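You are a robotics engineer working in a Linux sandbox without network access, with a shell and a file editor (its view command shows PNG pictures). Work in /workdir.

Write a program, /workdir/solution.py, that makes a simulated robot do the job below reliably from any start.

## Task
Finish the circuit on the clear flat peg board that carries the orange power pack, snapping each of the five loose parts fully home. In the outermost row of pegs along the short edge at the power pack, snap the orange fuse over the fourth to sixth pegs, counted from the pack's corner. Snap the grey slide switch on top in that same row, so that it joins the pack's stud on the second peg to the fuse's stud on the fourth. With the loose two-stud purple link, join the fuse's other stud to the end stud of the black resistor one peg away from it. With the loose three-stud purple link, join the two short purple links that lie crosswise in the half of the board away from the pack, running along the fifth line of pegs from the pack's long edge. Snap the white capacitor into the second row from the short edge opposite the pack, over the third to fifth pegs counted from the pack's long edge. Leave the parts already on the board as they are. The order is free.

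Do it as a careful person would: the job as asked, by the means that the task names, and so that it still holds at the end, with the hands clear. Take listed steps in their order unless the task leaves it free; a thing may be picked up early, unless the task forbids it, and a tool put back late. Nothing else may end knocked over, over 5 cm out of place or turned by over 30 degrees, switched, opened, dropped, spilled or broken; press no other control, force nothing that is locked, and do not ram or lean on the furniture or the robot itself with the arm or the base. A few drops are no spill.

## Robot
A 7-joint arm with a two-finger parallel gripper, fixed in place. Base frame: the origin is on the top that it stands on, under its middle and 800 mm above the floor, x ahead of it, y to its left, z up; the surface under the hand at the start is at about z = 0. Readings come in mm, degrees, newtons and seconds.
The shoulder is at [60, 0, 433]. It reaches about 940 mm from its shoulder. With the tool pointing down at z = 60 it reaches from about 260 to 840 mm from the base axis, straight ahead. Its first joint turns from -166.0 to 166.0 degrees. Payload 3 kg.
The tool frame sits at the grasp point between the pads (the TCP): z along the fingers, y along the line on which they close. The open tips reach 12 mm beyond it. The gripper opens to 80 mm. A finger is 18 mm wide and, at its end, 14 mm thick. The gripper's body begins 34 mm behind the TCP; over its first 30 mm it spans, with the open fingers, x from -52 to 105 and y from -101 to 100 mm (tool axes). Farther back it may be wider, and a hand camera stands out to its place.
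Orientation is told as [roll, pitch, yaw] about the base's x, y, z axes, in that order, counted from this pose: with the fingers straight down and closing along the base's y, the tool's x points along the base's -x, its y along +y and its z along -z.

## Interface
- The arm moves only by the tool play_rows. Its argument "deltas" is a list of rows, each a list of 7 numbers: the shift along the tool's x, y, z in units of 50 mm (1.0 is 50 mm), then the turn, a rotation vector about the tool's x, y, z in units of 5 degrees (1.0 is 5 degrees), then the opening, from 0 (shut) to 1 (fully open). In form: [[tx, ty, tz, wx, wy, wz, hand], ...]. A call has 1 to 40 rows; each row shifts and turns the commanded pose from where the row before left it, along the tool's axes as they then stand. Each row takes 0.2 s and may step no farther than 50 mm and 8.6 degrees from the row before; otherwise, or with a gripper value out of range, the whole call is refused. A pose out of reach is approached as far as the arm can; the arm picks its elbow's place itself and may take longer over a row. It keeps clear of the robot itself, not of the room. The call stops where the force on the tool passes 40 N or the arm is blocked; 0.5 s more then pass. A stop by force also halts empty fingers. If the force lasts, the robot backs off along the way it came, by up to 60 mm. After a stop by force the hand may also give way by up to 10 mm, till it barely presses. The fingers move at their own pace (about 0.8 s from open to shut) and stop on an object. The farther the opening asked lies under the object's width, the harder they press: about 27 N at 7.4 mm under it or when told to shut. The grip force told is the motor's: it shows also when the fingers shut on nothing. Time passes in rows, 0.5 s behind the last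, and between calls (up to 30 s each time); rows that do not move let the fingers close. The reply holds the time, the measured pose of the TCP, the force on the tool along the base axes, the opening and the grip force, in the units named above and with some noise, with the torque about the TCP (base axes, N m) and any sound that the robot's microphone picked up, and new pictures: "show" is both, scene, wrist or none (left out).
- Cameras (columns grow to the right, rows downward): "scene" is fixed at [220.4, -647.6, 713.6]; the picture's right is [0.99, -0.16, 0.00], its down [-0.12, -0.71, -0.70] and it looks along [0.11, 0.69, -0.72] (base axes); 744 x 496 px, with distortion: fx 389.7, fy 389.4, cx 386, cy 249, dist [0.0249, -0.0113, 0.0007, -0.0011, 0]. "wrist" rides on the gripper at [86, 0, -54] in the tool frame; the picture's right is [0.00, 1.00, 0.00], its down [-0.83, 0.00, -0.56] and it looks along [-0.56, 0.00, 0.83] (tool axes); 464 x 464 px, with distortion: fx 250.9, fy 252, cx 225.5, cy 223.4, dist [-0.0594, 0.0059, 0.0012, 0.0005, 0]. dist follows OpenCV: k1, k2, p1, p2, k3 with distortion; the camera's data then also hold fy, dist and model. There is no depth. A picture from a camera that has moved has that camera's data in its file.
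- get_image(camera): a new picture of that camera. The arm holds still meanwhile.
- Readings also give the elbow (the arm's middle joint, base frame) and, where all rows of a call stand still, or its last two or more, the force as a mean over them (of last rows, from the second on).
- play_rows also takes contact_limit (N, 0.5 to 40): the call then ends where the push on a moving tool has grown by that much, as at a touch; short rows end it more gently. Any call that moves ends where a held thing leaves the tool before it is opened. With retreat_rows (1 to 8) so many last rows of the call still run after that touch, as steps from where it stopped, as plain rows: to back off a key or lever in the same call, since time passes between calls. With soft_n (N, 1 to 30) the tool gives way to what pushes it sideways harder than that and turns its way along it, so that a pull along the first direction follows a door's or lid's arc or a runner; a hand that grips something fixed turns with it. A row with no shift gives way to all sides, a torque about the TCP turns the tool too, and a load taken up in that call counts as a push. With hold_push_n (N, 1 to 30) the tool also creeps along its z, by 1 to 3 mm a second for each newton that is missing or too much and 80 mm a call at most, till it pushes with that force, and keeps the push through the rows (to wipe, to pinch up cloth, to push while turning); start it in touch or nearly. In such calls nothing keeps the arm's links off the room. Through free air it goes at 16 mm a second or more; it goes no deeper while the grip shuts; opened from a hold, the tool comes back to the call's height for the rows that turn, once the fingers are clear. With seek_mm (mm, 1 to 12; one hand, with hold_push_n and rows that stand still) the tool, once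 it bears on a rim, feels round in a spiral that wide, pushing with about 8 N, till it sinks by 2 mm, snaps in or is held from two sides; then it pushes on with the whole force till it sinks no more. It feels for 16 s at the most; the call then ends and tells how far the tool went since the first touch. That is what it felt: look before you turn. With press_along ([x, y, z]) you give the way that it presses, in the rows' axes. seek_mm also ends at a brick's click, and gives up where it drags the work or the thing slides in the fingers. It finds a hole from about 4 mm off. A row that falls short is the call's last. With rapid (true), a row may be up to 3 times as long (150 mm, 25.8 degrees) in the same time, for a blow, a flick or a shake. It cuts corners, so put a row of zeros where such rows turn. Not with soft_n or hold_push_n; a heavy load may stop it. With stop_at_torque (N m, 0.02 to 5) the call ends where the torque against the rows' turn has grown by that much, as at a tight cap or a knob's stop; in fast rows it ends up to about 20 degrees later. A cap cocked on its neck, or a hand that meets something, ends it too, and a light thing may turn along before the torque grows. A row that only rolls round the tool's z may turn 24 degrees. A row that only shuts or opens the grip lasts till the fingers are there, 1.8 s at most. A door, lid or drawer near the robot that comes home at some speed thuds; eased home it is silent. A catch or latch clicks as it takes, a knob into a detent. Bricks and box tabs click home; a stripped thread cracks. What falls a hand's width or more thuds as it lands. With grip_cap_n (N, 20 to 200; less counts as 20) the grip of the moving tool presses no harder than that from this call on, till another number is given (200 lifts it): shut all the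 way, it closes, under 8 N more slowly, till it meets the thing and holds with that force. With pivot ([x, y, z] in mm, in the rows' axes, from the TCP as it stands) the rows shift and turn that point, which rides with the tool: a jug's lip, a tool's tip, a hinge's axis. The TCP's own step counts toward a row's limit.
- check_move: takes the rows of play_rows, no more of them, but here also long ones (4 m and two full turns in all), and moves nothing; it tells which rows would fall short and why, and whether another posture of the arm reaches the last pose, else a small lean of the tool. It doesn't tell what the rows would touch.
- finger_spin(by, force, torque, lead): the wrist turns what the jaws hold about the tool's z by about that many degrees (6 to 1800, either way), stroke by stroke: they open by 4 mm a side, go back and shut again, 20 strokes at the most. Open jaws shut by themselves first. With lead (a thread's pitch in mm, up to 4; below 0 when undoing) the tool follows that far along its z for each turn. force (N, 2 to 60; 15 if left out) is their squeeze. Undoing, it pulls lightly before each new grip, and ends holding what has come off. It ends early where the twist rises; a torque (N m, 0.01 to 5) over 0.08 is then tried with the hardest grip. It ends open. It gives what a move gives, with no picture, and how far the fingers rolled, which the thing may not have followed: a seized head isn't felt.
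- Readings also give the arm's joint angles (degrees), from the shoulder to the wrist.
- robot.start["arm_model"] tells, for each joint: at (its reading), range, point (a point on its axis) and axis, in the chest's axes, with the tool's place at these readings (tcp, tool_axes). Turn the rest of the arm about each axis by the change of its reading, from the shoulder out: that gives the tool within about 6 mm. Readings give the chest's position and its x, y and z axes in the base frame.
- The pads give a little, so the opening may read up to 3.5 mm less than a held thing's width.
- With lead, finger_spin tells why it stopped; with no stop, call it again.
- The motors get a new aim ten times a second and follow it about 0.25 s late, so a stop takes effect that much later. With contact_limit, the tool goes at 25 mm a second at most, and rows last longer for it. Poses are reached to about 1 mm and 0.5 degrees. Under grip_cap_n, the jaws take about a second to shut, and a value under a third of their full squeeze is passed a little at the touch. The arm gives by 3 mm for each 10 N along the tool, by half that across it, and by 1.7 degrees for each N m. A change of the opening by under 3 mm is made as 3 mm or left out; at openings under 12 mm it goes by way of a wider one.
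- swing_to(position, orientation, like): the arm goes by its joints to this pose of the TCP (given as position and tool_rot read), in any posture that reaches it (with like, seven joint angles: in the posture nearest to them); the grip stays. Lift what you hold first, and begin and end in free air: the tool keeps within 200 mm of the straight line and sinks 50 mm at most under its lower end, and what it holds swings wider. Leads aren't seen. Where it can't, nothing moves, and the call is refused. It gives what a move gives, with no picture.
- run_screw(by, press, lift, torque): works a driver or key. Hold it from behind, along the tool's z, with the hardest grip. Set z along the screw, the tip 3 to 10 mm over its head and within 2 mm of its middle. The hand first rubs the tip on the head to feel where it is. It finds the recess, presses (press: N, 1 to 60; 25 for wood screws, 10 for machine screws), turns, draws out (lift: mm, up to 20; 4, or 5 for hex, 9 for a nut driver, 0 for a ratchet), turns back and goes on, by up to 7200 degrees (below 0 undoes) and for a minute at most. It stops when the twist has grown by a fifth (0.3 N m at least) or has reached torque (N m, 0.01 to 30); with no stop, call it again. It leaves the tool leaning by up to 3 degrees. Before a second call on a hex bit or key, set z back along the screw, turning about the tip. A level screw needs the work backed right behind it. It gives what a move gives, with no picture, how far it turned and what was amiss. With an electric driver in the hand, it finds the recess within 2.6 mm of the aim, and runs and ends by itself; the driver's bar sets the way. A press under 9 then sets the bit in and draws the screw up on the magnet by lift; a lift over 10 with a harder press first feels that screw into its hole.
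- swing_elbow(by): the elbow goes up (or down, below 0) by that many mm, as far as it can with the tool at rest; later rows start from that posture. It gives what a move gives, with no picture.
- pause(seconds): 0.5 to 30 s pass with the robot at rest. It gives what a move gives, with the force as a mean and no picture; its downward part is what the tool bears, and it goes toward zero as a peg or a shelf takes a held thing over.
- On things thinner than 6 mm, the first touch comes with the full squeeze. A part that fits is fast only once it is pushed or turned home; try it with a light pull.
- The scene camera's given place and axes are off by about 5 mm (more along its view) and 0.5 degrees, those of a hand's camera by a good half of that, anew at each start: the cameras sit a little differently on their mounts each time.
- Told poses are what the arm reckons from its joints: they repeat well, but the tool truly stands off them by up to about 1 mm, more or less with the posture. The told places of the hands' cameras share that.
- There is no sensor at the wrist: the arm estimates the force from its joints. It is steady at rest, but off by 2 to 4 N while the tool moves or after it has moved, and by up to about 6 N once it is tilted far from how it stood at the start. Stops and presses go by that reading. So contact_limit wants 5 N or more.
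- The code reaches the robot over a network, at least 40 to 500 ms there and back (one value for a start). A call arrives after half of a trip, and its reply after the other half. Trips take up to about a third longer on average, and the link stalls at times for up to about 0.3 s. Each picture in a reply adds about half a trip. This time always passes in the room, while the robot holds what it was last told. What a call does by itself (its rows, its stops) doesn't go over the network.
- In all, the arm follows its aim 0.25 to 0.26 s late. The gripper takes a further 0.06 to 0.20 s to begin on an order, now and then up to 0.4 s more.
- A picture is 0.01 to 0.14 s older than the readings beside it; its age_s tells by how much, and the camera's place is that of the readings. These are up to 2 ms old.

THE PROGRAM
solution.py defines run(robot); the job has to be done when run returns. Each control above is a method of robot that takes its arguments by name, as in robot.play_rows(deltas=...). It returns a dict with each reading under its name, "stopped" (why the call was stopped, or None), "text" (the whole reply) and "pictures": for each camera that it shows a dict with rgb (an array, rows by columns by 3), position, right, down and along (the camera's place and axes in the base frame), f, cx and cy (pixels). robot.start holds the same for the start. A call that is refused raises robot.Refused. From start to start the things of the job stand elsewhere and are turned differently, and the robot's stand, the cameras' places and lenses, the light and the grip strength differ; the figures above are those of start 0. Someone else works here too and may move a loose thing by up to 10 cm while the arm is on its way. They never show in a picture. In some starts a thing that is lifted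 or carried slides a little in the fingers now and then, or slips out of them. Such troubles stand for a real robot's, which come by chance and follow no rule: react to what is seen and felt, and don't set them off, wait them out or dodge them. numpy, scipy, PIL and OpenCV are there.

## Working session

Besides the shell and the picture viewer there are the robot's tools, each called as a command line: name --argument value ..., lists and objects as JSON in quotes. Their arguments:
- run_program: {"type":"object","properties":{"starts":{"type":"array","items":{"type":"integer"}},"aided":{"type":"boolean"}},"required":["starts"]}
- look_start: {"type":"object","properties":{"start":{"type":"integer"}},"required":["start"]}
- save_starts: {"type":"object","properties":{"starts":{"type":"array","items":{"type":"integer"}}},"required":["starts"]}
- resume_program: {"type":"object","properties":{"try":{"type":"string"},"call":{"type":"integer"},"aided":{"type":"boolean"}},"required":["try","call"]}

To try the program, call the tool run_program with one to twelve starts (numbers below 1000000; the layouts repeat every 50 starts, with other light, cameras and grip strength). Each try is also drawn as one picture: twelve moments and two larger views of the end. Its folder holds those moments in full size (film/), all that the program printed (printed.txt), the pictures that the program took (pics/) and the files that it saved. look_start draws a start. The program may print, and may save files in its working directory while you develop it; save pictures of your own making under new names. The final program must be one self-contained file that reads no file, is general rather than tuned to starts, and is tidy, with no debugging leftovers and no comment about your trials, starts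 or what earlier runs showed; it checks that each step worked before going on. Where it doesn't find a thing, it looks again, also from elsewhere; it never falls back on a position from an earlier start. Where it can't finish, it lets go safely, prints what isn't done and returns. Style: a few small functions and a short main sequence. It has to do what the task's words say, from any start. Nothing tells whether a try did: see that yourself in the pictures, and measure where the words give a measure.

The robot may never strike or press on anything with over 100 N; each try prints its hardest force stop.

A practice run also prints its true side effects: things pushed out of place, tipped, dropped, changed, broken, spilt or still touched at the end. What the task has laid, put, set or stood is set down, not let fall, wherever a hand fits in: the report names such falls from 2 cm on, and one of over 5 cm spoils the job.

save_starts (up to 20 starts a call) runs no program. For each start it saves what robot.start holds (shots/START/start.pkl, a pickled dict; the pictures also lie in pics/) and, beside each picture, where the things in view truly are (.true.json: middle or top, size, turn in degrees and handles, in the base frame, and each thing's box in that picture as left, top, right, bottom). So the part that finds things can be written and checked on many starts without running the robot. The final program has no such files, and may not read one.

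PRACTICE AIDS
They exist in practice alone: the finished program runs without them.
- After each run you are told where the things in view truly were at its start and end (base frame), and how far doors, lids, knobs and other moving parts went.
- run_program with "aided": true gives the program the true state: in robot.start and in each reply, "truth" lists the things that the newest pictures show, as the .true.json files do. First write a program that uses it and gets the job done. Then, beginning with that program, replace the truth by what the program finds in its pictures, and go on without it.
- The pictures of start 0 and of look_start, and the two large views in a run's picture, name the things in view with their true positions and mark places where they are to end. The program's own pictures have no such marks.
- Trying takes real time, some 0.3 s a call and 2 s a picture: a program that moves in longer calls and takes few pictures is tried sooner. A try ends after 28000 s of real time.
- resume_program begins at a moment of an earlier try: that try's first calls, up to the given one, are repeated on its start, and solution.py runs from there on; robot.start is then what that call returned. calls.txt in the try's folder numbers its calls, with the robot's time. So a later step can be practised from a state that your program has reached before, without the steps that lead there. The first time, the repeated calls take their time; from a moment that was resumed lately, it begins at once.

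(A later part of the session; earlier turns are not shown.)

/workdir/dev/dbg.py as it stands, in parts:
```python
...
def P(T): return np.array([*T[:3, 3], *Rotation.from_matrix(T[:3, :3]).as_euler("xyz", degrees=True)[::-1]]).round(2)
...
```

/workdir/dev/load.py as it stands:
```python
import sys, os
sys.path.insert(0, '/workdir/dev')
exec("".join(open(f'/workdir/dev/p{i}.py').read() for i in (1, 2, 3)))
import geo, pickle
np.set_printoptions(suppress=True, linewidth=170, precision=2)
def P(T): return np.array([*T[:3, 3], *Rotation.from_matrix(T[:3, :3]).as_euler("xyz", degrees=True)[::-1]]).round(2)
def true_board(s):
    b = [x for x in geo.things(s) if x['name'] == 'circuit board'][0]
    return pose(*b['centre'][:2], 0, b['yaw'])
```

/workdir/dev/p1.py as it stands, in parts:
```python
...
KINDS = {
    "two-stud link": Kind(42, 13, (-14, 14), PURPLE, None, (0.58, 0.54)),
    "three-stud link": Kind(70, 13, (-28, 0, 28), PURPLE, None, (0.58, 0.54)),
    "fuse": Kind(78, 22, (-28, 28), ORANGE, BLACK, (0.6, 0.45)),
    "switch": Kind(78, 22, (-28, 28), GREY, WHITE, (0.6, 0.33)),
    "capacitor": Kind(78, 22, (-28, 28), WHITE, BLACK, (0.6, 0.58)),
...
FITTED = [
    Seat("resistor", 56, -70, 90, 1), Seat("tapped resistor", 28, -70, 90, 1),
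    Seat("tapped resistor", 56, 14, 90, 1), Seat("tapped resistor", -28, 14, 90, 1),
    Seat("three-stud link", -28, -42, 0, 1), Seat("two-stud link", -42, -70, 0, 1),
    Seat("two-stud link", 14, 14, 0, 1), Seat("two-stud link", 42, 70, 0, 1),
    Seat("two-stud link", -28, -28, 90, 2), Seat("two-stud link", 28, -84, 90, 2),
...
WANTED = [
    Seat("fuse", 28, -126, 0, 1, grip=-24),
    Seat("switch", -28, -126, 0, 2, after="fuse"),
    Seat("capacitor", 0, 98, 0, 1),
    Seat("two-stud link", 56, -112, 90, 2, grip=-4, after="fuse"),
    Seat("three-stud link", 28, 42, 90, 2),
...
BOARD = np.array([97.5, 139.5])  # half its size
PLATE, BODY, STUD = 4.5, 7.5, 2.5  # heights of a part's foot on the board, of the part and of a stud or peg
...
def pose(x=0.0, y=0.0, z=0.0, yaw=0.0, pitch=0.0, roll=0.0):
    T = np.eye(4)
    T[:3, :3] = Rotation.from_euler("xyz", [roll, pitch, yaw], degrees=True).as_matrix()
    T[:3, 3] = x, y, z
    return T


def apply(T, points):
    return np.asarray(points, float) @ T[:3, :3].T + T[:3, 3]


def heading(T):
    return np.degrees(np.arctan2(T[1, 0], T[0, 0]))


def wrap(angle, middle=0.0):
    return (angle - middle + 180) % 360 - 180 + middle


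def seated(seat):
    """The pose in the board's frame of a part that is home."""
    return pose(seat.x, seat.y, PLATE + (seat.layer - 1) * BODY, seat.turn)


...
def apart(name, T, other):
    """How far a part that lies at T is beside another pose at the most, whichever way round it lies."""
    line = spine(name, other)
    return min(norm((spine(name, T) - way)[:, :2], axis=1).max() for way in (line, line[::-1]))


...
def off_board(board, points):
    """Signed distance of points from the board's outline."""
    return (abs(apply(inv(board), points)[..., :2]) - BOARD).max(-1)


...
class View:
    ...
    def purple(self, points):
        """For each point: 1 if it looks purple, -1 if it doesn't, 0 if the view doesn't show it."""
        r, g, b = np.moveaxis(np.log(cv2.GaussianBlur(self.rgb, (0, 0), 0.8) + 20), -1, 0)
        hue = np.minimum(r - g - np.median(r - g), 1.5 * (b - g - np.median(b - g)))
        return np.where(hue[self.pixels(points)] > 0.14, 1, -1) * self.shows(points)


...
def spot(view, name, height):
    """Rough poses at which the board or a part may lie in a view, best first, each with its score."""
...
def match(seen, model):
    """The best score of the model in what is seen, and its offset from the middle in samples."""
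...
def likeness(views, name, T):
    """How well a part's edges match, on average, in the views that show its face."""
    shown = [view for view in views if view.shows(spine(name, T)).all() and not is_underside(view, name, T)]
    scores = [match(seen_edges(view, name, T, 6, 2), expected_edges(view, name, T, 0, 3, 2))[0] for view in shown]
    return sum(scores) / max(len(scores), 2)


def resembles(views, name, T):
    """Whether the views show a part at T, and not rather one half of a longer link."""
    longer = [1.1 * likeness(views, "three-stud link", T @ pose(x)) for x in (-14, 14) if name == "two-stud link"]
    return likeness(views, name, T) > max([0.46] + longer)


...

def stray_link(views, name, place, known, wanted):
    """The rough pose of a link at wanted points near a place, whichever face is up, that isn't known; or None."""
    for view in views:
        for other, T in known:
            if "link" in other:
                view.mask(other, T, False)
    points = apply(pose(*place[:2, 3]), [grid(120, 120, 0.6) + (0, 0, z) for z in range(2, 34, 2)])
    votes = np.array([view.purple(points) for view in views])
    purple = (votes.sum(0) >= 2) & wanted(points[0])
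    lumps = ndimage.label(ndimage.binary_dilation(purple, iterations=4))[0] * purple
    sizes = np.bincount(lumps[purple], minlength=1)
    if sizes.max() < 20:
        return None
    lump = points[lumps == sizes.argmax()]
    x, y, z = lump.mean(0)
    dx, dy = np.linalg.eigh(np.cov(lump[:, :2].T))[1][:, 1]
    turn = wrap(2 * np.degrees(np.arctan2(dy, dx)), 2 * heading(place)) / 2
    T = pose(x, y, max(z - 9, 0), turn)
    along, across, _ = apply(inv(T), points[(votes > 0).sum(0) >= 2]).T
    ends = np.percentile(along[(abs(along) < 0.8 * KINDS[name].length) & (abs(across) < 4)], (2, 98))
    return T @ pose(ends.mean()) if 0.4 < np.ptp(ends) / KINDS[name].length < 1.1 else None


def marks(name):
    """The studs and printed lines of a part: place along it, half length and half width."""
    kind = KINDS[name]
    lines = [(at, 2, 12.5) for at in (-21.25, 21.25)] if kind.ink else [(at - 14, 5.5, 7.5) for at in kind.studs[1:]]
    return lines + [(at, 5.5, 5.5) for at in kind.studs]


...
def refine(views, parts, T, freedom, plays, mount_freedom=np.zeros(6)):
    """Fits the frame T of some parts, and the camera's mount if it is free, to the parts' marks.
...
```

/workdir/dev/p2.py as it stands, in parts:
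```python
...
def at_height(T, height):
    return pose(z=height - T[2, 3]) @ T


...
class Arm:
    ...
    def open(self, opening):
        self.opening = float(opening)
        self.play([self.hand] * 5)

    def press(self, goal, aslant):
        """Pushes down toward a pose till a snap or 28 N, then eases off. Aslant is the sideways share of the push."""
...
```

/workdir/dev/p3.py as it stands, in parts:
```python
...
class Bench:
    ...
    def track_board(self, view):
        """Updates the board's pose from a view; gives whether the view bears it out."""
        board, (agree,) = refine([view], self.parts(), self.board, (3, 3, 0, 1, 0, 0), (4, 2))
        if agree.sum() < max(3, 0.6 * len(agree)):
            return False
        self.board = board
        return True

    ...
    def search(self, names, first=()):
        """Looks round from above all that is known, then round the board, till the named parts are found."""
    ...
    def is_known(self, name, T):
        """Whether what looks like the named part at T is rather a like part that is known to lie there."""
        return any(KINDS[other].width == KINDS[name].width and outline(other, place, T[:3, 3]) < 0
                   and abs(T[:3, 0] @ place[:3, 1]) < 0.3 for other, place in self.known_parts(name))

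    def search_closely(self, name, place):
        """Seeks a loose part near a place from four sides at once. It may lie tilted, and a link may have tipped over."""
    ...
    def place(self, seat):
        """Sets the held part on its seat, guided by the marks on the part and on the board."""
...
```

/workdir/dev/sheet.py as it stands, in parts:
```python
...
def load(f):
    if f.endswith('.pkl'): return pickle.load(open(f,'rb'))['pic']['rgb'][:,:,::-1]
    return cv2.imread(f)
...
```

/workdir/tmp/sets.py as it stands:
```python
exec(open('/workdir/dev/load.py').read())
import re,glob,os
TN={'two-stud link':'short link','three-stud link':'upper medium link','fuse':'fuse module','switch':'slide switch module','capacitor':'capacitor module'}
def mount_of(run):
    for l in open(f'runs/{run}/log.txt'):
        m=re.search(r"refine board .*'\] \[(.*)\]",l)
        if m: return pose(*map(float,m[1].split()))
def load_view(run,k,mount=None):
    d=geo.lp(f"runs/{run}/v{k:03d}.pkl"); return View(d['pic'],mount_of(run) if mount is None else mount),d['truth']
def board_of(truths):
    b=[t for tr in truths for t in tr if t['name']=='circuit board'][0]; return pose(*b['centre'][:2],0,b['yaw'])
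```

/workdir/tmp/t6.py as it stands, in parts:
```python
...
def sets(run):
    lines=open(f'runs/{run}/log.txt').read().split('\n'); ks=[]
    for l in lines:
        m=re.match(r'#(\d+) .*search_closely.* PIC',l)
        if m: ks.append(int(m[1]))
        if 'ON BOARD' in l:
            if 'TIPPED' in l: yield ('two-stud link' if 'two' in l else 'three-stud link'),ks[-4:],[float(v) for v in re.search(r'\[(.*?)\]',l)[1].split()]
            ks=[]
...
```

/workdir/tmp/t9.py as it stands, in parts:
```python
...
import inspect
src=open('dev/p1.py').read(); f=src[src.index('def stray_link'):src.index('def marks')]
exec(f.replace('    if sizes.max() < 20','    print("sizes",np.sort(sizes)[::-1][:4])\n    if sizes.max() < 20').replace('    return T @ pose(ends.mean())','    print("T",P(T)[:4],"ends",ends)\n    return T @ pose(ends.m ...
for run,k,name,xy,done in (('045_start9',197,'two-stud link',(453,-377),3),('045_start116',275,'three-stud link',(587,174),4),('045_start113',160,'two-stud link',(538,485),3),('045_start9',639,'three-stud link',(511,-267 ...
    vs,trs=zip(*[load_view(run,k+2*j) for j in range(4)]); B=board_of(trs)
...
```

```bash
cd /workdir; grep -n "search_closely.*PIC" runs/046_start9/log.txt | cut -d' ' -f1 | cut -d: -f2 | tr '\n' ' '; echo; grep -n "search_closely.*PIC" runs/046_start62/log.txt | cut -d' ' -f1 | cut -d: -f2 | tr '\n' ' '; python3 dev/L.py 046_start62 311 334 | grep -v "refine board" | cut -c1-170
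```

```text
#93 #95 #97 #99 #156 #158 #160 #162 #236 #238 #240 #242 #256 #258 #260 #262 #298 #300 #302 #304 #316 #318 #320 #322 #364 #366 #368 #370 #442 #444 #446 #448 #460 #462 #464 #466 #484 #486 #488 #490 #499 #501 #503 #505 #516 #518 #520 #522 #531 #533 #535 #537 #548 #550 #552 #554 #563 #565 #567 #569 
#37 #39 #41 #43 #113 #115 #117 #119 #135 #137 #139 #141 #304 #306 #308 #310 #322 #324 #326 #328 #338 #340 #342 #344 #356 #358 #360 #362 #372 #374 #376 #378 #390 #392 #394 #396 #406 #408 #410 #412 #312 pick/approach/travel/move t634.0 [593.1 117.1 95.1] [0.1 0.6 -0.9] F [-0.8 0.3 -0.3] w 20.9 0.0 
#313 pick/approach/travel/move t635.3 [592.1 119.0 64.4] [0.1 0.6 -0.8] F [-0.3 -1.2 0.7] w 20.9 0.1 
#314 move_aside/pick/pick/move t636.6 [592.9 118.2 44.4] [-0.4 1.1 -0.8] F [0.4 -0.4 -0.4] w 20.9 0.0 
#315 move_aside/pick/pick/touch t641.9 [593.2 117.2 24.8] [0.1 1.0 -0.8] F [-0.5 0.9 1.5] w 20.9 0.0 TOUCH22 
!! SETBACK the fingers met something beside the two-stud link
 ON BOARD two-stud link [607.2 118. 5.1 -1. 0.3] rel [ 75. -93. 5. -93.] 
#330 pick/approach/travel/move t680.0 [595.3 118.3 95.5] [-0.1 11.5 178.9] F [0.2 0.9 -1.2] w 20.9 0.1 
#331 pick/approach/travel/move t681.3 [594.7 118.2 64.8] [0.0 11.7 179.4] F [-1.0 0.1 -1.2] w 20.9 0.1 
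#332 move_aside/pick/pick/move t682.5 [599.1 118.1 43.8] [0.0 11.7 178.8] F [-0.8 -1.5 -0.7] w 20.9 0.1 
#333 move_aside/pick/pick/touch t687.8 [603.2 118.4 26.2] [0.0 11.6 178.8] F [-2.2 -1.6 0.4] w 20.9 0.1 TOUCH22 
!! SETBACK the fingers met something beside the two-stud link
```

```bash
cd /workdir; cat > tmp/t10.py <<'E'
exec(open('/workdir/tmp/sets.py').read())
from multiprocessing import Pool
def allsets():
    for f in sorted(glob.glob('runs/0[34]*/log.txt')):
        run=f.split('/')[1]; ks=[]; last=None
        if int(run[:3]) in range(34,45): continue
        for l in open(f):
            m=re.match(r'#(\d+) .*(search_closely|search_board).* PIC',l)
            if m: ks.append(int(m[1]))
            if 'ON BOARD' in l:
                name=re.search(r'ON BOARD (.*?) (\[|None)',l)[1]
                if 'link' in name and len(ks)>=4: yield run,name,ks[-4:]
                ks=[]
def strays(trs,B,name):
    out={}
    for tr in trs:
        for x in tr:
            if x['name']==TN[name]:
                p=apply(inv(B),x['centre'])
                if off_board(B,np.array(x['centre']))<30 and not any(norm(p[:2]-(s.x,s.y))<4 and abs(p[2]-(10 if s.layer==1 else 17))<1.5 for s in FITTED): out[tuple(p.round())]=x
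    return out
if __name__=='__main__':
    out=[]; seen=set()
    for run,name,ks in allsets():
        vs,trs=zip(*[load_view(run,k) for k in ks])
        try: B=board_of(trs)
        except IndexError: continue
        s=strays(trs,B,name)
        if len(s)!=1: continue
        (p,x),=s.items()
        if (run,p) in seen: continue
        seen.add((run,p)); out.append((run,name,ks,p,x.get('tilt',0))); print(run,name[:3],ks[0],np.array(p),x.get('tilt',0),round(wrap(x['yaw']+90-heading(B))))
    pickle.dump(out,open('tmp/onboard.pkl','wb'))
E
python3 tmp/t10.py
```

```text
032_start13 two 299 [ 10. -95.  12.] 84 -10
032_start13 thr 403 [ 4. 39. 14.] 164 -96
032_start9 two 322 [-9. 12. 11.] 90 1
032_start9 thr 411 [-20.  57.  19.] 90 -62
045_start110 two 259 [  55. -143.   12.] 25 -89
045_start110 thr 367 [ 35. -64.  24.] 1 -124
045_start113 two 160 [  9. -96.  11.] 135 76
045_start113 two 198 [ 10. -96.  10.] 150 81
045_start113 two 214 [  9. -96.  10.] 150 80
045_start113 thr 277 [10. 31. 12.] 9 87
045_start116 two 190 [ 112. -153.    5.] 0 107
045_start116 thr 275 [40. 19. 11.] 69 90
045_start9 two 197 [ 57. -73.  17.] 155 100
045_start9 thr 639 [ 8. 41. 13.] 161 -86
046_start116 two 185 [ 112. -150.    5.] 0 107
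046_start116 thr 271 [39. 14. 15.] 134 -91
046_start51 thr 92 [13. 63. 13.] 8 -76
046_start51 two 392 [92. 82. 10.] 0 -86
046_start58 thr 93 [53. 57. 17.] 18 -92
046_start58 two 289 [  65. -108.   17.] 0 -97
046_start62 thr 113 [-3. 58. 13.] 7 -89
046_start62 two 304 [ 72. -94.  10.] 37 -94
046_start62 two 322 [ 73. -94.  10.] 36 -94
046_start62 two 356 [ 73. -96.   7.] 0 -90
046_start62 two 372 [ 73. -95.   7.] 0 -90
046_start67 two 192 [  14. -106.   24.] 0 -117
046_start67 thr 328 [-48.   4.  13.] 8 -121
046_start9 two 236 [ 43. -73.  17.] 0 -79
046_start9 two 256 [ 42. -68.  17.] 0 -90
046_start9 two 364 [-37.  14.  15.] 165 68
046_start9 thr 442 [-3. 37.  9.] 155 -88
```

```bash
cd /workdir; cat > tmp/t11.py <<'E'
exec(open('/workdir/tmp/sets.py').read())
from multiprocessing import Pool
class Off(Bench):
    def __init__(s,vs,trs,name,p):
        s.vs=vs; s.board=board_of(trs); s.loose={}; s.tipped=False; s.dark=cKDTree([[5000,5000]]); s.fitted=list(FITTED)
        al=[x for tr in trs for x in tr if 'centre' in x]
        for w in WANTED:
            if w.name!=name and any(x['name']==TN[w.name] and norm(np.array(x['centre'][:2])-(s.board@seated(w))[:2,3])<4 for x in al): s.fitted.append(w)
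        for x in al:
            if x['name'] in ('short link','upper medium link') and off_board(s.board,np.array(x['centre']))>30 and x['centre'][2]<10:
                n='two-stud link' if 'short' in x['name'] else 'three-stud link'
                if n!=name: s.loose[n]=pose(*x['centre'][:2],0,x['yaw']+90)
        s.true=s.board@pose(*p); s.touched={name:s.true@pose(6,-5)}
    def look_round(s,T,h): return s.vs
def tint(views,name,T):
    xs=np.add.outer(KINDS[name].studs[1:],(-21.5,-6.5)).ravel()
    pts=apply(T,[[[x,y,BODY] for y in (-4,-2,0,2,4)] for x in xs])
    return np.array([v.purple(pts)>0 for v in views]).mean((0,2))
def one(a):
    run,name,ks,p,tilt=a
    vs,trs=zip(*[load_view(run,k) for k in ks]); b=Off(list(vs),trs,name,p); out=[]
    if len(sys.argv)>1:
        for v in vs: b.track_board(v)
        views=list(vs); place=b.touched[name]
        fits=[refine(views,[(name,pose())],at_height(T,8),(10,10,10,10,20,0),(9,6,4,2))[0] for view in views for tone,T in spot(view,name,14)
              if norm(T[:2,3]-place[:2,3])<170 and not b.is_known(name,T) and (tone>KINDS[name].least[0] or off_board(b.board,T[:3,3])<60)]
        seen=[]
        for T in sorted(fits,key=lambda T:-likeness(views,name,T)):
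            l=likeness(views,name,T)
            if l<0.36 or b.is_known(name,T) or any(apart(name,T,o)<4 for o in seen): continue
            seen.append(T); out.append(f"[{'TRUE' if norm(T[:2,3]-b.true[:2,3])<5 else 'd%.0f'%norm(T[:2,3]-b.true[:2,3])} {l:.2f}{'' if resembles(views,name,T) else 'x'} {tint(views,name,T).round(1)}]")
    b.search_closely(name,b.touched[name]); T=b.loose.get(name)
    return f"{run} {name[:3]} {ks[0]} t{tilt} -> "+("NONE" if T is None else f"{'tipped' if b.tipped else 'upright'} err {norm(T[:2,3]-b.true[:2,3]):.0f} dz {T[2,3]+5.5-p[2]:.0f}")+" "+" ".join(out)
if __name__=='__main__':
    with Pool(2) as pool:
        for r in pool.imap(one,pickle.load(open('tmp/onboard.pkl','rb'))): print(r,flush=True)
E
time OMP_NUM_THREADS=1 OPENBLAS_NUM_THREADS=1 python3 tmp/t11.py v
```

```text
032_start13 two 299 t84 -> tipped err 1 dz -1 
032_start13 thr 403 t164 -> tipped err 5 dz -2 
032_start9 two 322 t90 -> tipped err 1 dz 2 
032_start9 thr 411 t90 -> NONE 
045_start110 two 259 t25 -> upright err 3 dz 0 [TRUE 0.79 [0.8 0.8]]
045_start110 thr 367 t1 -> upright err 1 dz 1 [TRUE 0.65 [1. 1. 1. 1.]] [d28 0.40x [1.  1.  0.2 0. ]]
045_start113 two 160 t135 -> tipped err 2 dz 0 
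045_start113 two 198 t150 -> tipped err 4 dz 1 
045_start113 two 214 t150 -> tipped err 4 dz 1 
045_start113 thr 277 t9 -> upright err 0 dz -0 [TRUE 0.68 [1. 1. 1. 1.]] [d115 0.37x [1. 1. 0. 0.]]
045_start116 two 190 t0 -> upright err 0 dz 0 [TRUE 0.83 [1. 1.]]
045_start116 thr 275 t69 -> tipped err 2 dz 0 
045_start9 two 197 t155 -> tipped err 1 dz -4 
045_start9 thr 639 t161 -> tipped err 6 dz -2 
046_start116 two 185 t0 -> upright err 1 dz 0 [TRUE 0.83 [1. 1.]]
046_start116 thr 271 t134 -> tipped err 0 dz -2 
046_start51 thr 92 t8 -> upright err 2 dz 1 [TRUE 0.74 [1. 1. 1. 1.]] [d27 0.48 [1.  1.  0.2 0.4]]
046_start51 two 392 t0 -> upright err 1 dz -0 [TRUE 0.82 [1. 1.]]
046_start58 thr 93 t18 -> upright err 2 dz -0 [TRUE 0.64 [1. 1. 1. 1.]]
046_start58 two 289 t0 -> upright err 1 dz -0 [d141 0.71x [0.9 0.8]] [TRUE 0.66 [0.9 1. ]]
046_start62 thr 113 t7 -> upright err 2 dz 0 [TRUE 0.72 [1.  0.8 1.  1. ]] [d29 0.48 [0.  0.2 1.  0.8]] [d26 0.48 [1.  1.  0.6 0.3]]
046_start62 two 304 t37 -> upright err 3 dz 1 [d131 0.72x [0.8 0.6]] [TRUE 0.61 [1. 1.]] [d172 0.38x [0.6 0.2]]
046_start62 two 322 t36 -> upright err 2 dz 1 [d131 0.74x [0.8 0.6]] [d158 0.68x [0.7 0.8]] [TRUE 0.61 [1. 1.]] [d172 0.39x [0.8 0.3]]
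046_start62 two 356 t0 -> upright err 2 dz 0 [TRUE 0.72 [0.8 0.8]] [d133 0.72x [0.8 0.8]] [d170 0.38x [0.7 0.4]]
046_start62 two 372 t0 -> upright err 1 dz 0 [d132 0.73x [0.8 0.8]] [TRUE 0.73 [0.8 0.8]] [d171 0.38x [0.7 0.3]]
046_start67 two 192 t0 -> upright err 1 dz 1 [d147 0.76x [0.7 0.8]] [d121 0.75x [0.8 1. ]] [TRUE 0.66 [1.  0.9]]
046_start67 thr 328 t8 -> upright err 2 dz 0 [TRUE 0.71 [1.  1.  1.  0.8]] [d167 0.54 [0.7 0.7 0.  0. ]] [d146 0.51 [0.  0.8 0.7 0.6]]
046_start9 two 236 t0 -> upright err 0 dz 0 [TRUE 0.60 [1. 1.]]
046_start9 two 256 t0 -> upright err 0 dz 0 [TRUE 0.58 [1. 1.]]
046_start9 two 364 t165 -> upright err 140 dz -10 [d140 0.83 [1. 1.]] [d109 0.58 [0.5 0.4]] [d19 0.38x [0. 0.]]
046_start9 thr 442 t155 -> upright err 104 dz -0 [d104 0.50 [0. 0. 1. 1.]] [d77 0.47 [1.  1.  0.7 0. ]] [d125 0.43x [0.8 0.8 0.2 0. ]] [d127 0.43x [0.  0.3 0.8 0.8]] [d51 0.40x [0.8 0.8 0.  0. ]] [d36 0.38x [0.  0.2 0.8 0.8]]
real	3m28.710s
user	6m32.498s
sys	0m2.470s
```

```bash
cd /workdir; cat > tmp/t12.py <<'E'
src=open('tmp/t11.py').read().split("if __name__")[0]; exec(src)
src=open('dev/p1.py').read(); f=src[src.index('def stray_link'):src.index('def marks')]
exec(f.replace('    if sizes.max() < 20','    print("sizes",np.sort(sizes)[::-1][:4])\n    if sizes.max() < 20').replace('    return T @ pose(ends.mean())','    print("T",P(T)[:4],"ends",ends)\n    return T @ pose(ends.mean())'))
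for a in pickle.load(open('tmp/onboard.pkl','rb')):
    if a[0]=='032_start9' and a[2][0]==411:
        print(one(a)); vs,trs=zip(*[load_view(a[0],k) for k in a[2]]); print(apply(board_of(trs),a[3]))
E
python3 tmp/t12.py; python3 dev/L.py 046_start51 296 345 | grep -v "refine board\|/move " | cut -c1-150
```

```text
sizes [873   0]
T [ 498.26 -244.91   11.03 -137.  ] ends [-37.88  50.58]
032_start9 thr 411 t90 -> NONE 
[ 506.6  -235.15   19.  ]
#296 snap/press t448.0 [488.4 607.3 31.4] [0.2 0.0 -6.9] F [-3.3 -3.1 15.5] w 13.4 0.7 
#297 snap/press t449.0 [488.5 607.5 31.4] [0.2 0.0 -6.9] F [-3.8 -3.7 17.4] w 13.4 1.1 
#298 snap/press t449.9 [488.7 607.7 31.4] [0.1 0.0 -6.9] F [-5.1 -5.7 21.2] w 13.4 1.1 
#299 snap/press t450.9 [488.8 607.7 31.4] [0.3 -0.1 -6.9] F [-5.6 -3.9 22.3] w 13.4 1.2 
#300 snap/press t451.9 [488.9 607.8 31.3] [0.2 -0.1 -6.9] F [-7.0 -5.9 26.2] w 13.4 1.2 
#301 snap/press t452.9 [489.3 608.1 31.4] [0.2 -0.1 -6.9] F [-7.2 -6.4 27.5] w 13.4 1.2 
#302 snap/press t453.8 [489.4 608.1 31.4] [0.3 -0.1 -6.9] F [-8.6 -5.9 30.8] w 13.4 0.4 
#303 snap/press t455.6 [487.6 605.3 42.7] [0.0 0.0 -6.9] F [0.9 -0.1 1.0] w 13.1 0.0 
#304 snap/open t457.3 [487.7 605.4 42.8] [0.0 0.0 -6.9] F [1.0 -0.1 1.0] w 30.1 0.0 
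 refine switch [486.97 606.82 12.82 172.81 -0.34 0. ] [3/4] 
#306 snap/open t459.8 [488.0 605.5 43.7] [0.0 0.0 -6.9] F [0.5 0.1 -0.1] w 13.1 0.1 
#309 snap/press/touch t464.9 [489.3 607.3 31.5] [0.0 0.0 -6.9] F [0.8 -0.4 1.5] w 13.4 0.1 TOUCH12 
#310 snap/press t465.9 [489.4 607.5 31.5] [0.0 0.0 -6.9] F [0.7 -0.5 3.3] w 13.4 0.0 
#311 snap/press t466.9 [489.5 607.8 31.5] [0.1 0.0 -6.9] F [0.6 -0.9 6.1] w 13.4 0.6 
#312 snap/press t467.9 [489.5 607.8 31.5] [0.1 0.0 -6.9] F [-0.2 -1.9 8.1] w 13.4 0.5 
#313 snap/press t468.9 [489.7 608.0 31.5] [0.1 0.0 -6.9] F [-2.6 -2.9 11.7] w 13.4 0.7 
#314 snap/press t469.8 [490.1 608.4 31.4] [0.2 0.0 -6.9] F [-2.2 -3.3 13.2] w 13.4 1.0 
#315 snap/press t470.8 [490.2 608.5 31.4] [0.2 0.0 -6.9] F [-3.0 -4.3 16.7] w 13.4 0.8 
#316 snap/press t471.8 [490.2 608.5 31.4] [0.3 -0.1 -6.9] F [-2.0 -2.8 17.7] w 13.4 0.6 
#317 snap/press t472.8 [490.3 608.6 31.4] [0.3 0.0 -6.9] F [-4.9 -4.2 21.7] w 13.4 1.0 
#318 snap/press t473.7 [490.5 608.7 31.3] [0.3 0.0 -6.9] F [-5.4 -5.0 23.4] w 13.4 1.3 
#319 snap/press t474.7 [491.5 609.5 31.2] [0.4 0.0 -6.9] F [-6.9 -4.4 26.3] w 13.4 0.6 
#320 snap/press t475.7 [491.6 609.5 31.2] [0.6 -0.1 -6.9] F [-5.9 -2.5 26.9] w 13.4 0.4 
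#321 snap/press t476.6 [491.7 609.6 31.2] [0.6 -0.1 -6.9] F [-7.5 -4.6 30.9] w 13.4 0.7 
#322 snap/press t478.6 [489.0 607.3 45.7] [0.0 0.0 -6.9] F [1.5 -0.2 1.5] w 13.1 0.0 
#323 snap/open t480.6 [489.1 607.0 46.7] [0.0 0.0 -6.9] F [1.3 0.1 0.7] w 30.1 0.1 
!! SETBACK the switch didnt snap home
 ON BOARD switch [489.1 606.9 11.8 172.5 -0.4] rel [ -27. -125. 12. -1.] 
 refine switch [488.56 607.55 12.78 172.09 -0.52 0. ] [3/4] 
#339 snap/open t535.1 [490.5 607.4 52.1] [-0.2 -0.2 -6.5] F [1.8 -1.4 1.9] w 13.1 0.1 
#342 snap/press/touch t540.3 [490.8 608.4 31.7] [0.1 0.2 -7.1] F [0.4 0.3 2.3] w 13.4 0.0 TOUCH12 
#343 snap/press t541.2 [490.9 608.5 31.7] [0.1 0.2 -7.1] F [0.3 0.1 4.2] w 13.4 0.8 
#344 snap/press t542.2 [491.3 608.9 31.7] [0.1 0.1 -7.1] F [-0.4 -1.4 7.5] w 13.4 0.6 
#345 snap/press t543.2 [491.3 608.9 31.7] [0.2 0.1 -7.1] F [-0.3 -1.1 9.1] w 13.4 0.0 
```

```bash
cd /workdir; python3 dev/L.py 046_start51 205 372 | grep -v "/move " | awk '/snap\/press t/{n++; last=$0; if($0 ~ /heard/) print; else prev2=prev1; prev1=$0; next} {if(n){print "  ..." n " presses, peak: " prev2; n=0}; print}' | cut -c1-150 | head -70; python3 - <<'E'
import pickle,glob
for k in (231,248,267,286,305,324,338):
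    for j in range(-3,4):
        try: d=pickle.load(open(f'/workdir/runs/046_start51/v{k+j:03d}.pkl','rb'))
        except: continue
        print(k+j,[(x['name'][:5],x['centre'],x.get('yaw'),x.get('tilt')) for x in d['truth'] if x['name'] in('slide switch module','fuse module','circuit board')]); break
E
```

```text
 seen switch [(1.39 [179.0 400.0 0.0 0.0])]
 refine switch [178.97 399.92 0.09 -0.07 0. 0. ] [4/4] 
 refine switch [179.62 399.86 0.24 0.02 0. 0. ] [4/4] 
#215 fetch/pick/pick/touch t347.2 [179.9 399.3 13.8] [0.2 0.0 -179.6] F [1.2 0.1 0.5] w 30.1 0.0 
#216 fetch/pick/pick/open t349.0 [179.9 400.0 13.9] [0.2 0.0 -179.6] F [1.3 0.0 -0.1] w 21.1 32.3 
 refine board [441.29 482.24 0. 173.28 0. 0. ] [11/11] 
 refine switch [484.46 604.07 30.09 172.69 -0.35 -0.1 ] [2/4] 
 refine board [441.35 482.33 0. 173.31 0. 0. ] [9/9] 
 refine switch [483.94 604.45 18.79 173.18 0.13 0.1 ] [2/4] 
#225 place/place/touch t363.6 [482.9 604.8 27.3] [0.2 0.0 -6.5] F [0.6 -0.3 2.3] w 21.1 32.4 TOUCH7 
#226 place/place/release/open t365.6 [482.4 603.8 27.3] [0.2 0.0 -6.4] F [1.4 0.8 1.0] w 26.2 0.1 
 refine board [441.42 482.67 0. 173.19 0. 0. ] [13/15] 
 refine switch [484.14 604.11 13.02 173.19 0.11 0. ] [2/4] 
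#229 snap/open t368.7 [482.5 604.0 51.8] [0.2 0.0 -6.4] F [1.7 0.3 -0.7] w 13.1 0.0 
#232 snap/press/touch t373.5 [484.8 605.3 33.2] [0.0 0.1 -6.9] F [0.6 0.6 2.5] w 13.1 0.2 TOUCH11 
  ...14 presses, peak: #245 snap/press t386.2 [484.9 606.0 31.2] [0.3 -0.2 -6.9] F [-2.0 -4.8 31.7] w 13.4 1.4 
#247 snap/open t389.7 [484.7 604.6 47.7] [0.0 0.0 -6.9] F [2.5 1.5 -1.9] w 30.1 0.1 
 refine board [441.81 483.23 0. 173.28 0. 0. ] [11/13] 
 refine switch [482.7 604.93 12.8 172.93 -0.53 0. ] [4/4] 
#249 snap/open t391.9 [484.7 604.6 47.7] [0.0 0.0 -6.9] F [2.4 1.5 -1.9] w 13.1 0.2 
#255 snap/press/touch t399.6 [484.5 604.9 31.7] [0.0 0.0 -6.4] F [0.3 -1.1 3.3] w 13.4 0.2 TOUCH11 
  ...13 presses, peak: #267 snap/press t411.3 [487.5 607.3 31.5] [0.6 -0.1 -6.4] F [-10.1 -4.6 33.1] w 13.4 0.9 
#269 snap/open t415.0 [484.7 605.6 46.5] [0.0 0.0 -6.4] F [0.2 0.0 -0.2] w 30.1 0.0 
 refine board [443.81 484.04 0. 173.21 0. 0. ] [12/14] 
 refine switch [484.72 605.58 12.77 172.86 -0.64 0. ] [3/4] 
#271 snap/open t417.2 [484.7 605.6 46.4] [0.0 0.0 -6.4] F [0.2 0.1 -0.1] w 13.1 0.1 
#274 snap/press/touch t422.3 [486.8 606.2 31.8] [0.0 0.0 -6.9] F [1.0 0.8 4.0] w 13.1 0.1 TOUCH12 
  ...13 presses, peak: #286 snap/press t434.0 [489.0 607.6 31.2] [0.5 -0.1 -6.9] F [-7.0 -2.5 33.8] w 13.4 1.2 
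#288 snap/open t437.9 [486.5 605.8 46.4] [0.0 0.0 -6.4] F [0.2 0.5 0.6] w 30.1 0.1 
 refine board [445.1 484.06 0. 173.21 0. 0. ] [11/13] 
 refine switch [486.06 605.6 12.81 172.62 -0.44 0. ] [3/4] 
#290 snap/open t440.3 [486.5 605.8 46.4] [0.0 0.0 -6.4] F [0.2 0.5 0.5] w 13.1 0.0 
#293 snap/press/touch t445.1 [487.9 606.5 31.4] [0.1 0.0 -6.9] F [0.0 -1.1 6.9] w 13.4 0.6 
  ...10 presses, peak: #302 snap/press t453.8 [489.4 608.1 31.4] [0.3 -0.1 -6.9] F [-8.6 -5.9 30.8] w 13.4 0.4 
#304 snap/open t457.3 [487.7 605.4 42.8] [0.0 0.0 -6.9] F [1.0 -0.1 1.0] w 30.1 0.0 
 refine board [446.2 485.31 0. 173.29 0. 0. ] [9/11] 
 refine switch [486.97 606.82 12.82 172.81 -0.34 0. ] [3/4] 
#306 snap/open t459.8 [488.0 605.5 43.7] [0.0 0.0 -6.9] F [0.5 0.1 -0.1] w 13.1 0.1 
#309 snap/press/touch t464.9 [489.3 607.3 31.5] [0.0 0.0 -6.9] F [0.8 -0.4 1.5] w 13.4 0.1 TOUCH12 
  ...13 presses, peak: #321 snap/press t476.6 [491.7 609.6 31.2] [0.6 -0.1 -6.9] F [-7.5 -4.6 30.9] w 13.4 0.7 
#323 snap/open t480.6 [489.1 607.0 46.7] [0.0 0.0 -6.9] F [1.3 0.1 0.7] w 30.1 0.1 
!! SETBACK the switch didnt snap home
 refine board [447.19 485.56 0. 173.25 0. 0. ] [39/43] 
 refine board [447.35 485.67 0. 173.25 0. 0. ] [22/24] 
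 refine board [447.12 485.5 0. 173.24 0. 0. ] [40/43] 
 refine board [447.55 485.51 0. 173.31 0. 0. ] [39/43] 
 ON BOARD switch [489.1 606.9 11.8 172.5 -0.4] rel [ -27. -125. 12. -1.] 
 refine board [447.97 485.94 0. 173.22 0. 0. ] [13/15] 
 refine switch [488.56 607.55 12.78 172.09 -0.52 0. ] [3/4] 
#339 snap/open t535.1 [490.5 607.4 52.1] [-0.2 -0.2 -6.5] F [1.8 -1.4 1.9] w 13.1 0.1 
#342 snap/press/touch t540.3 [490.8 608.4 31.7] [0.1 0.2 -7.1] F [0.4 0.3 2.3] w 13.4 0.0 TOUCH12 
  ...13 presses, peak: #354 snap/press t552.0 [492.9 610.2 31.2] [0.6 0.0 -7.1] F [-7.2 -4.1 31.9] w 13.4 1.1 
#356 snap/open t555.8 [490.2 608.0 46.3] [0.1 0.2 -7.0] F [1.6 -0.1 1.1] w 30.1 0.1 
 refine board [449.22 486.44 0. 173.36 0. 0. ] [10/12] 
 refine switch [489.36 608.17 12.74 172.52 -0.6 0. ] [3/4] 
#358 snap/open t558.0 [490.2 608.0 46.2] [0.1 0.2 -7.0] F [1.6 -0.1 1.1] w 13.1 0.0 
#362 snap/press/touch t563.7 [491.4 608.9 31.7] [-0.2 0.2 -6.8] F [1.0 0.7 2.9] w 13.1 0.0 TOUCH11 
#368 snap/press t569.6 [493.2 609.5 32.1] [0.1 0.1 -6.8] F [-3.1 -0.4 18.7] w 13.4 0.5 heard: snap
228 [('circu', [442.0, 482.0, 4.0], 173.0, 0), ('slide', [485.0, 604.0, 18.0], 173.0, 0), ('fuse ', [429.0, 611.0, 10.0], 173.0, 0)]
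248 [('circu', [443.0, 483.0, 4.0], 173.0, 0), ('slide', [485.0, 604.0, 17.0], 173.0, 0), ('fuse ', [430.0, 611.0, 10.0], 173.0, 0)]
270 [('circu', [445.0, 484.0, 4.0], 173.0, 0), ('slide', [487.0, 605.0, 17.0], 173.0, 0), ('fuse ', [432.0, 612.0, 10.0], 173.0, 0)]
289 [('circu', [446.0, 484.0, 4.0], 173.0, 0), ('slide', [488.0, 605.0, 17.0], 173.0, 0), ('fuse ', [433.0, 612.0, 10.0], 173.0, 0)]
305 [('circu', [447.0, 485.0, 4.0], 173.0, 0), ('slide', [489.0, 606.0, 17.0], 173.0, 0), ('fuse ', [434.0, 613.0, 10.0], 173.0, 0)]
338 [('circu', [449.0, 485.0, 4.0], 173.0, 0), ('slide', [491.0, 607.0, 17.0], 172.0, 0), ('fuse ', [436.0, 614.0, 10.0], 174.0, 0)]
```

```bash
cd /workdir; cat > tmp/presses.py <<'E'
import glob,re,sys
for f in sorted(sum((glob.glob(f'runs/{p}*/log.txt') for p in sys.argv[1:]),[])):
    n=0; out=[]; name='?'
    for l in open(f):
        m=re.match(r'   refine (\S+)',l)
        if m and m[1]!='board': name=m[1][:3]
        if 'snap/press/touch' in l: n+=1
        if 'heard: snap' in l:
            F=re.search(r'F \[(.*?)\]',l)[1].split(',')[2]; out.append(f"{name}:{n}@{float(F):.0f}" if n else f"{name}:early"); n=0
    print(f.split('/')[1],*out, f'left {n}' if n else '')
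E
python3 tmp/presses.py 030 033 045 046
```

```text
030_start13 
030_start16 
030_start60 
030_start63 
030_start66 
030_start9 
033_start100 fus:1@4 swi:1@14 cap:1@16 two:1@8 thr:1@12 
033_start103 fus:1@16 swi:1@16 two:1@16 cap:1@17 
033_start105 cap:1@18 thr:1@15 fus:1@15 swi:3@16 two:1@14 
033_start107 fus:1@12 swi:1@13 two:1@15 cap:1@14 thr:1@17 
033_start108 cap:1@16 thr:1@14 fus:1@16 swi:3@12 two:1@14 
033_start114 fus:1@16 swi:2@17 two:1@18 cap:1@17 thr:1@13 
045_start110 fus:1@15 swi:4@15 swi:1@16 cap:1@18 two:1@15 thr:1@13 
045_start113 fus:1@16 swi:1@17 cap:1@15 thr:1@14 
045_start116 fus:1@19 swi:1@18 cap:1@18 two:1@15 
045_start9 fus:1@16 swi:1@16 cap:1@16 thr:1@13 
046_start116 fus:1@18 swi:1@16 cap:1@16 two:1@14 thr:1@14 
046_start51 cap:1@20 thr:1@14 fus:1@16 swi:7@19 two:1@15 
046_start58 cap:1@14 thr:1@14 fus:1@16 swi:2@15 two:1@16 
046_start62 cap:1@15 thr:1@12 fus:1@18 swi:1@16 
046_start67 fus:1@6 swi:1@11 cap:1@15 two:1@16 thr:1@15 
046_start9 fus:1@15 swi:2@15 cap:1@16 two:1@14 
```

```bash
cd /workdir; cat > tmp/sw.py <<'E'
import glob,re,sys
import numpy as np
exec(open('/workdir/dev/load.py').read())
for f in sorted(sum((glob.glob(f'runs/{p}*/log.txt') for p in sys.argv[2:]),[])):
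    name='?'; seq=[]; B=None
    for l in open(f):
        m=re.match(r'   refine (.*?) \[(.*?)\]',l)
        if m:
            T=pose(*map(float,m[2].split()))
            if m[1]=='board': B=T
            else: name=m[1]; S=T
        if name.startswith(sys.argv[1]) and 'place/touch' in l: print(f.split('/')[1][4:],'placed z',re.search(r'\[(.*?)\]',l)[1].split(',')[2], 'rel',P(inv(B@seated([w for w in WANTED if w.name==name][0]))@S)[[0,1,3]])
        if name.startswith(sys.argv[1]) and re.search(r'snap/press(/touch)? t',l):
            p=np.array(eval(re.search(r'(\[.*?\])',l)[1])); F=np.array(eval(re.search(r'F (\[.*?\])',l)[1]))
            seq.append((p,F,'snap' in l.split('w ')[-1]))
        elif seq:
            H=B@seated([w for w in WANTED if w.name==name][0]) if 'refine' not in l else H
            zs=[f"{p[2]:.1f}/{F[2]:.0f}{'!' if s else ''}" for p,F,s in seq[:-1]]
            print('    miss',P(inv(H0)@S0)[[0,1,2,3]].round(1),*(zs if len(zs)<7 else zs[:-1:2]+zs[-1:])); seq=[]
        if not seq and B is not None and name.startswith(sys.argv[1]): H0=B@seated([w for w in WANTED if w.name==name][0]); S0=S
E
python3 tmp/sw.py swi 033 045 046
```

```text
start100 placed z  27.6 rel [-0.83 -0.52  0.14]
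    miss [-0.4  0.1  1.1 -0.2] 33.0/0 32.8/5 32.8/8 32.7/10 32.5/15 31.6/14!
start103 placed z  27.7 rel [-0.07  0.05 -0.3 ]
    miss [-0.4 -0.4  1.1 -0.2] 32.6/1 32.5/6 32.4/11 32.2/16 31.5/16!
start105 placed z  28.7 rel [0.51 0.24 0.  ]
    miss [-0.2 -0.3  1.1 -0.5] 32.7/2 32.5/7 32.4/12 31.2/2 31.2/6 31.2/10 31.2/15 31.1/20 30.9/25 30.9/30
    miss [-1.8 -0.2  0.8 -0.6] 31.2/1 31.1/6 31.1/11 31.0/16 30.8/21 30.7/26 30.7/27
    miss [-2.1  0.3  0.9  0.1] 31.1/5 31.1/7 31.2/9 31.2/11 31.1/15 31.1/16!
start107 placed z  28.3 rel [ 0.   0.  -0.1]
    miss [ 0.3 -0.1  1.   0.1] 32.5/1 32.3/6 32.2/9 32.2/12 30.9/13!
start108 placed z  26.5 rel [-0.02  0.4  -0.15]
    miss [-0.1 -0.2  1.  -0. ] 32.5/2 32.5/6 32.4/12 30.9/13 30.8/16 30.8/19 30.7/24 30.7/28
    miss [ 2.   0.   0.8 -0.1] 30.9/5 30.8/10 30.8/16 30.9/20 30.9/25 30.7/29
    miss [ 1.9 -0.   0.8 -0.2] 31.0/-0 31.0/2 30.9/4 30.9/6 30.8/10 31.0/12!
start114 placed z  28.1 rel [ 0.38  0.14 -0.15]
    miss [-0.2  0.3  1.1  0.3] 32.8/1 32.7/6 32.6/10 32.4/15 31.4/17 31.4/21 31.3/28 31.3/30
    miss [ 1.5 -0.1  0.9  0.6] 31.3/1 31.3/5 31.3/7 31.3/9 31.2/13 31.3/17!
start110 placed z  27.7 rel [ 0.28  0.21 -0.07]
    miss [-0.2  0.3  1.1 -0.1] 33.0/0 32.8/6 32.6/13 31.4/16 31.4/23 31.4/29
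    miss [ 1.6 -0.4  0.9  0.1] 31.5/1 31.4/9 31.3/18 31.3/25 31.4/32
    miss [ 2.  -0.2  0.8  0.1] 31.5/1 31.4/9 31.4/15 31.3/23 31.3/31
    miss [ 1.9 -0.3  0.8  0.3] 31.6/0 31.5/3 31.5/7 31.5/10 31.5/15!
    miss [ 2.  -0.2  0.8  0.4] 31.7/1 31.6/3 31.5/8 31.5/11 31.7/16!
start113 placed z  28.0 rel [ 0.    0.26 -0.27]
    miss [0.1 0.3 1.  0.3] 33.1/1 32.9/6 32.8/13 31.9/17!
start116 placed z  27.7 rel [-0.04 -0.32  0.1 ]
    miss [-0.3 -0.1  1.   0.1] 32.4/3 32.3/8 32.1/14 31.3/18!
start9 placed z  27.7 rel [ 0.22  0.12 -0.03]
    miss [-0.  -0.   1.  -0.1] 33.0/1 32.9/3 32.8/9 32.7/12 31.7/16!
start116 placed z  27.4 rel [ 0.07 -0.03  0.33]
    miss [-0.1 -0.2  1.   0.1] 32.5/1 32.3/6 32.3/11 31.1/16!
start51 placed z  27.3 rel [-0.07 -0.25 -0.13]
    miss [-0.   0.4  1.   0. ] 33.2/2 33.1/7 32.8/12 32.5/16 31.3/19 31.2/23 31.2/29 31.2/32
    miss [ 1.6  0.4  0.8 -0.4] 31.7/3 31.4/9 31.3/13 31.4/19 31.5/23 31.5/28 31.5/33
    miss [ 1.8  0.5  0.8 -0.4] 31.8/4 31.7/10 31.7/15 31.4/19 31.4/24 31.2/29 31.2/34
    miss [ 1.7  0.5  0.8 -0.6] 31.4/7 31.5/12 31.4/17 31.4/22 31.4/28 31.4/31
    miss [ 1.7  0.6  0.8 -0.5] 31.5/2 31.5/6 31.5/12 31.4/17 31.4/22 31.2/26 31.2/31
    miss [ 2.   0.4  0.8 -1.1] 31.7/2 31.7/8 31.7/13 31.6/17 31.6/22 31.2/27 31.2/32
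    miss [ 2.2  0.4  0.7 -0.8] 31.7/3 31.6/9 31.7/14 32.1/19!
start58 placed z  26.9 rel [-0.45 -0.01  0.03]
    miss [ 0.2 -0.1  1.  -0.9] 32.5/-1 32.3/5 32.1/11 30.5/13 30.4/16 30.4/22 30.3/26 30.3/29
    miss [ 1.7  0.4  0.9 -1.1] 30.7/3 30.7/4 30.7/8 30.6/10 30.5/12 30.7/15!
start62 placed z  27.6 rel [-0.49  0.23 -0.13]
    miss [-0.2 -0.1  1.1  0.1] 33.6/-1 33.4/6 32.9/12 32.0/16!
start67 placed z  29.2 rel [-0.08  0.41 -0.03]
    miss [-0.3 -0.4  1.1  0.6] 33.7/1 33.6/5 33.4/17 32.3/11!
start9 placed z  27.6 rel [-0.1  -0.34 -0.45]
    miss [ 0.2  0.3  1.  -0.1] 33.0/0 32.8/8 32.6/15 31.3/19 31.3/25 31.3/30
    miss [ 1.3 -0.   0.8 -0.5] 31.3/0 31.2/3 31.2/8 31.2/10 31.2/15!
```

```bash
cd /workdir; ls; ls dev tmp | head -100; cat dev/build.sh; wc -l dev/p*.py
```

```text
dev
pics
runs
shots
solution.py
start0
tmp
dev:
L.py
base.py
build.sh
dbg.py
geo.py
lg.sh
load.py
old
old2
old3
old4
old5
p1.py
p2.py
p3.py
sheet.py
vis.py
x1.py
x2.py
x3.py
x4.py
x5.py
x6.py

tmp:
a.png
b.png
ba.pkl
ba.py
co.pkl
co.py
cr.py
crop.py
dark0.pkl
dark14.pkl
dark2.pkl
dark4.pkl
dark7.pkl
drops.pkl
fm.py
ik.py
lay.py
lay2.py
lk.py
mv.py
o.py
o1.txt
o2.txt
onboard.pkl
pf.py
presses.py
s.txt
s1.txt
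s2.txt
sc0.png
sc1.png
sc2.png
sc3.png
sc4.png
sets.py
show.py
strip.py
sw.py
t1.py
t10.py
t11.py
t12.py
t13.py
t14.py
t15.py
t16.py
t17.py
t18.py
t19.py
t2.py
t3.py
t4.out
t4.py
t4b.out
t4c.out
t5.py
t6.py
t7.py
t8.py
t9.py
tl.py
tr.py
w.txt
#!/bin/bash
cd /workdir; cat dev/p1.py dev/p2.py dev/p3.py "$@" > solution.py; python3 -c "import ast;ast.parse(open('solution.py').read())"; wc -l solution.py
  470 dev/p1.py
  165 dev/p2.py
  487 dev/p3.py
 1122 total
```

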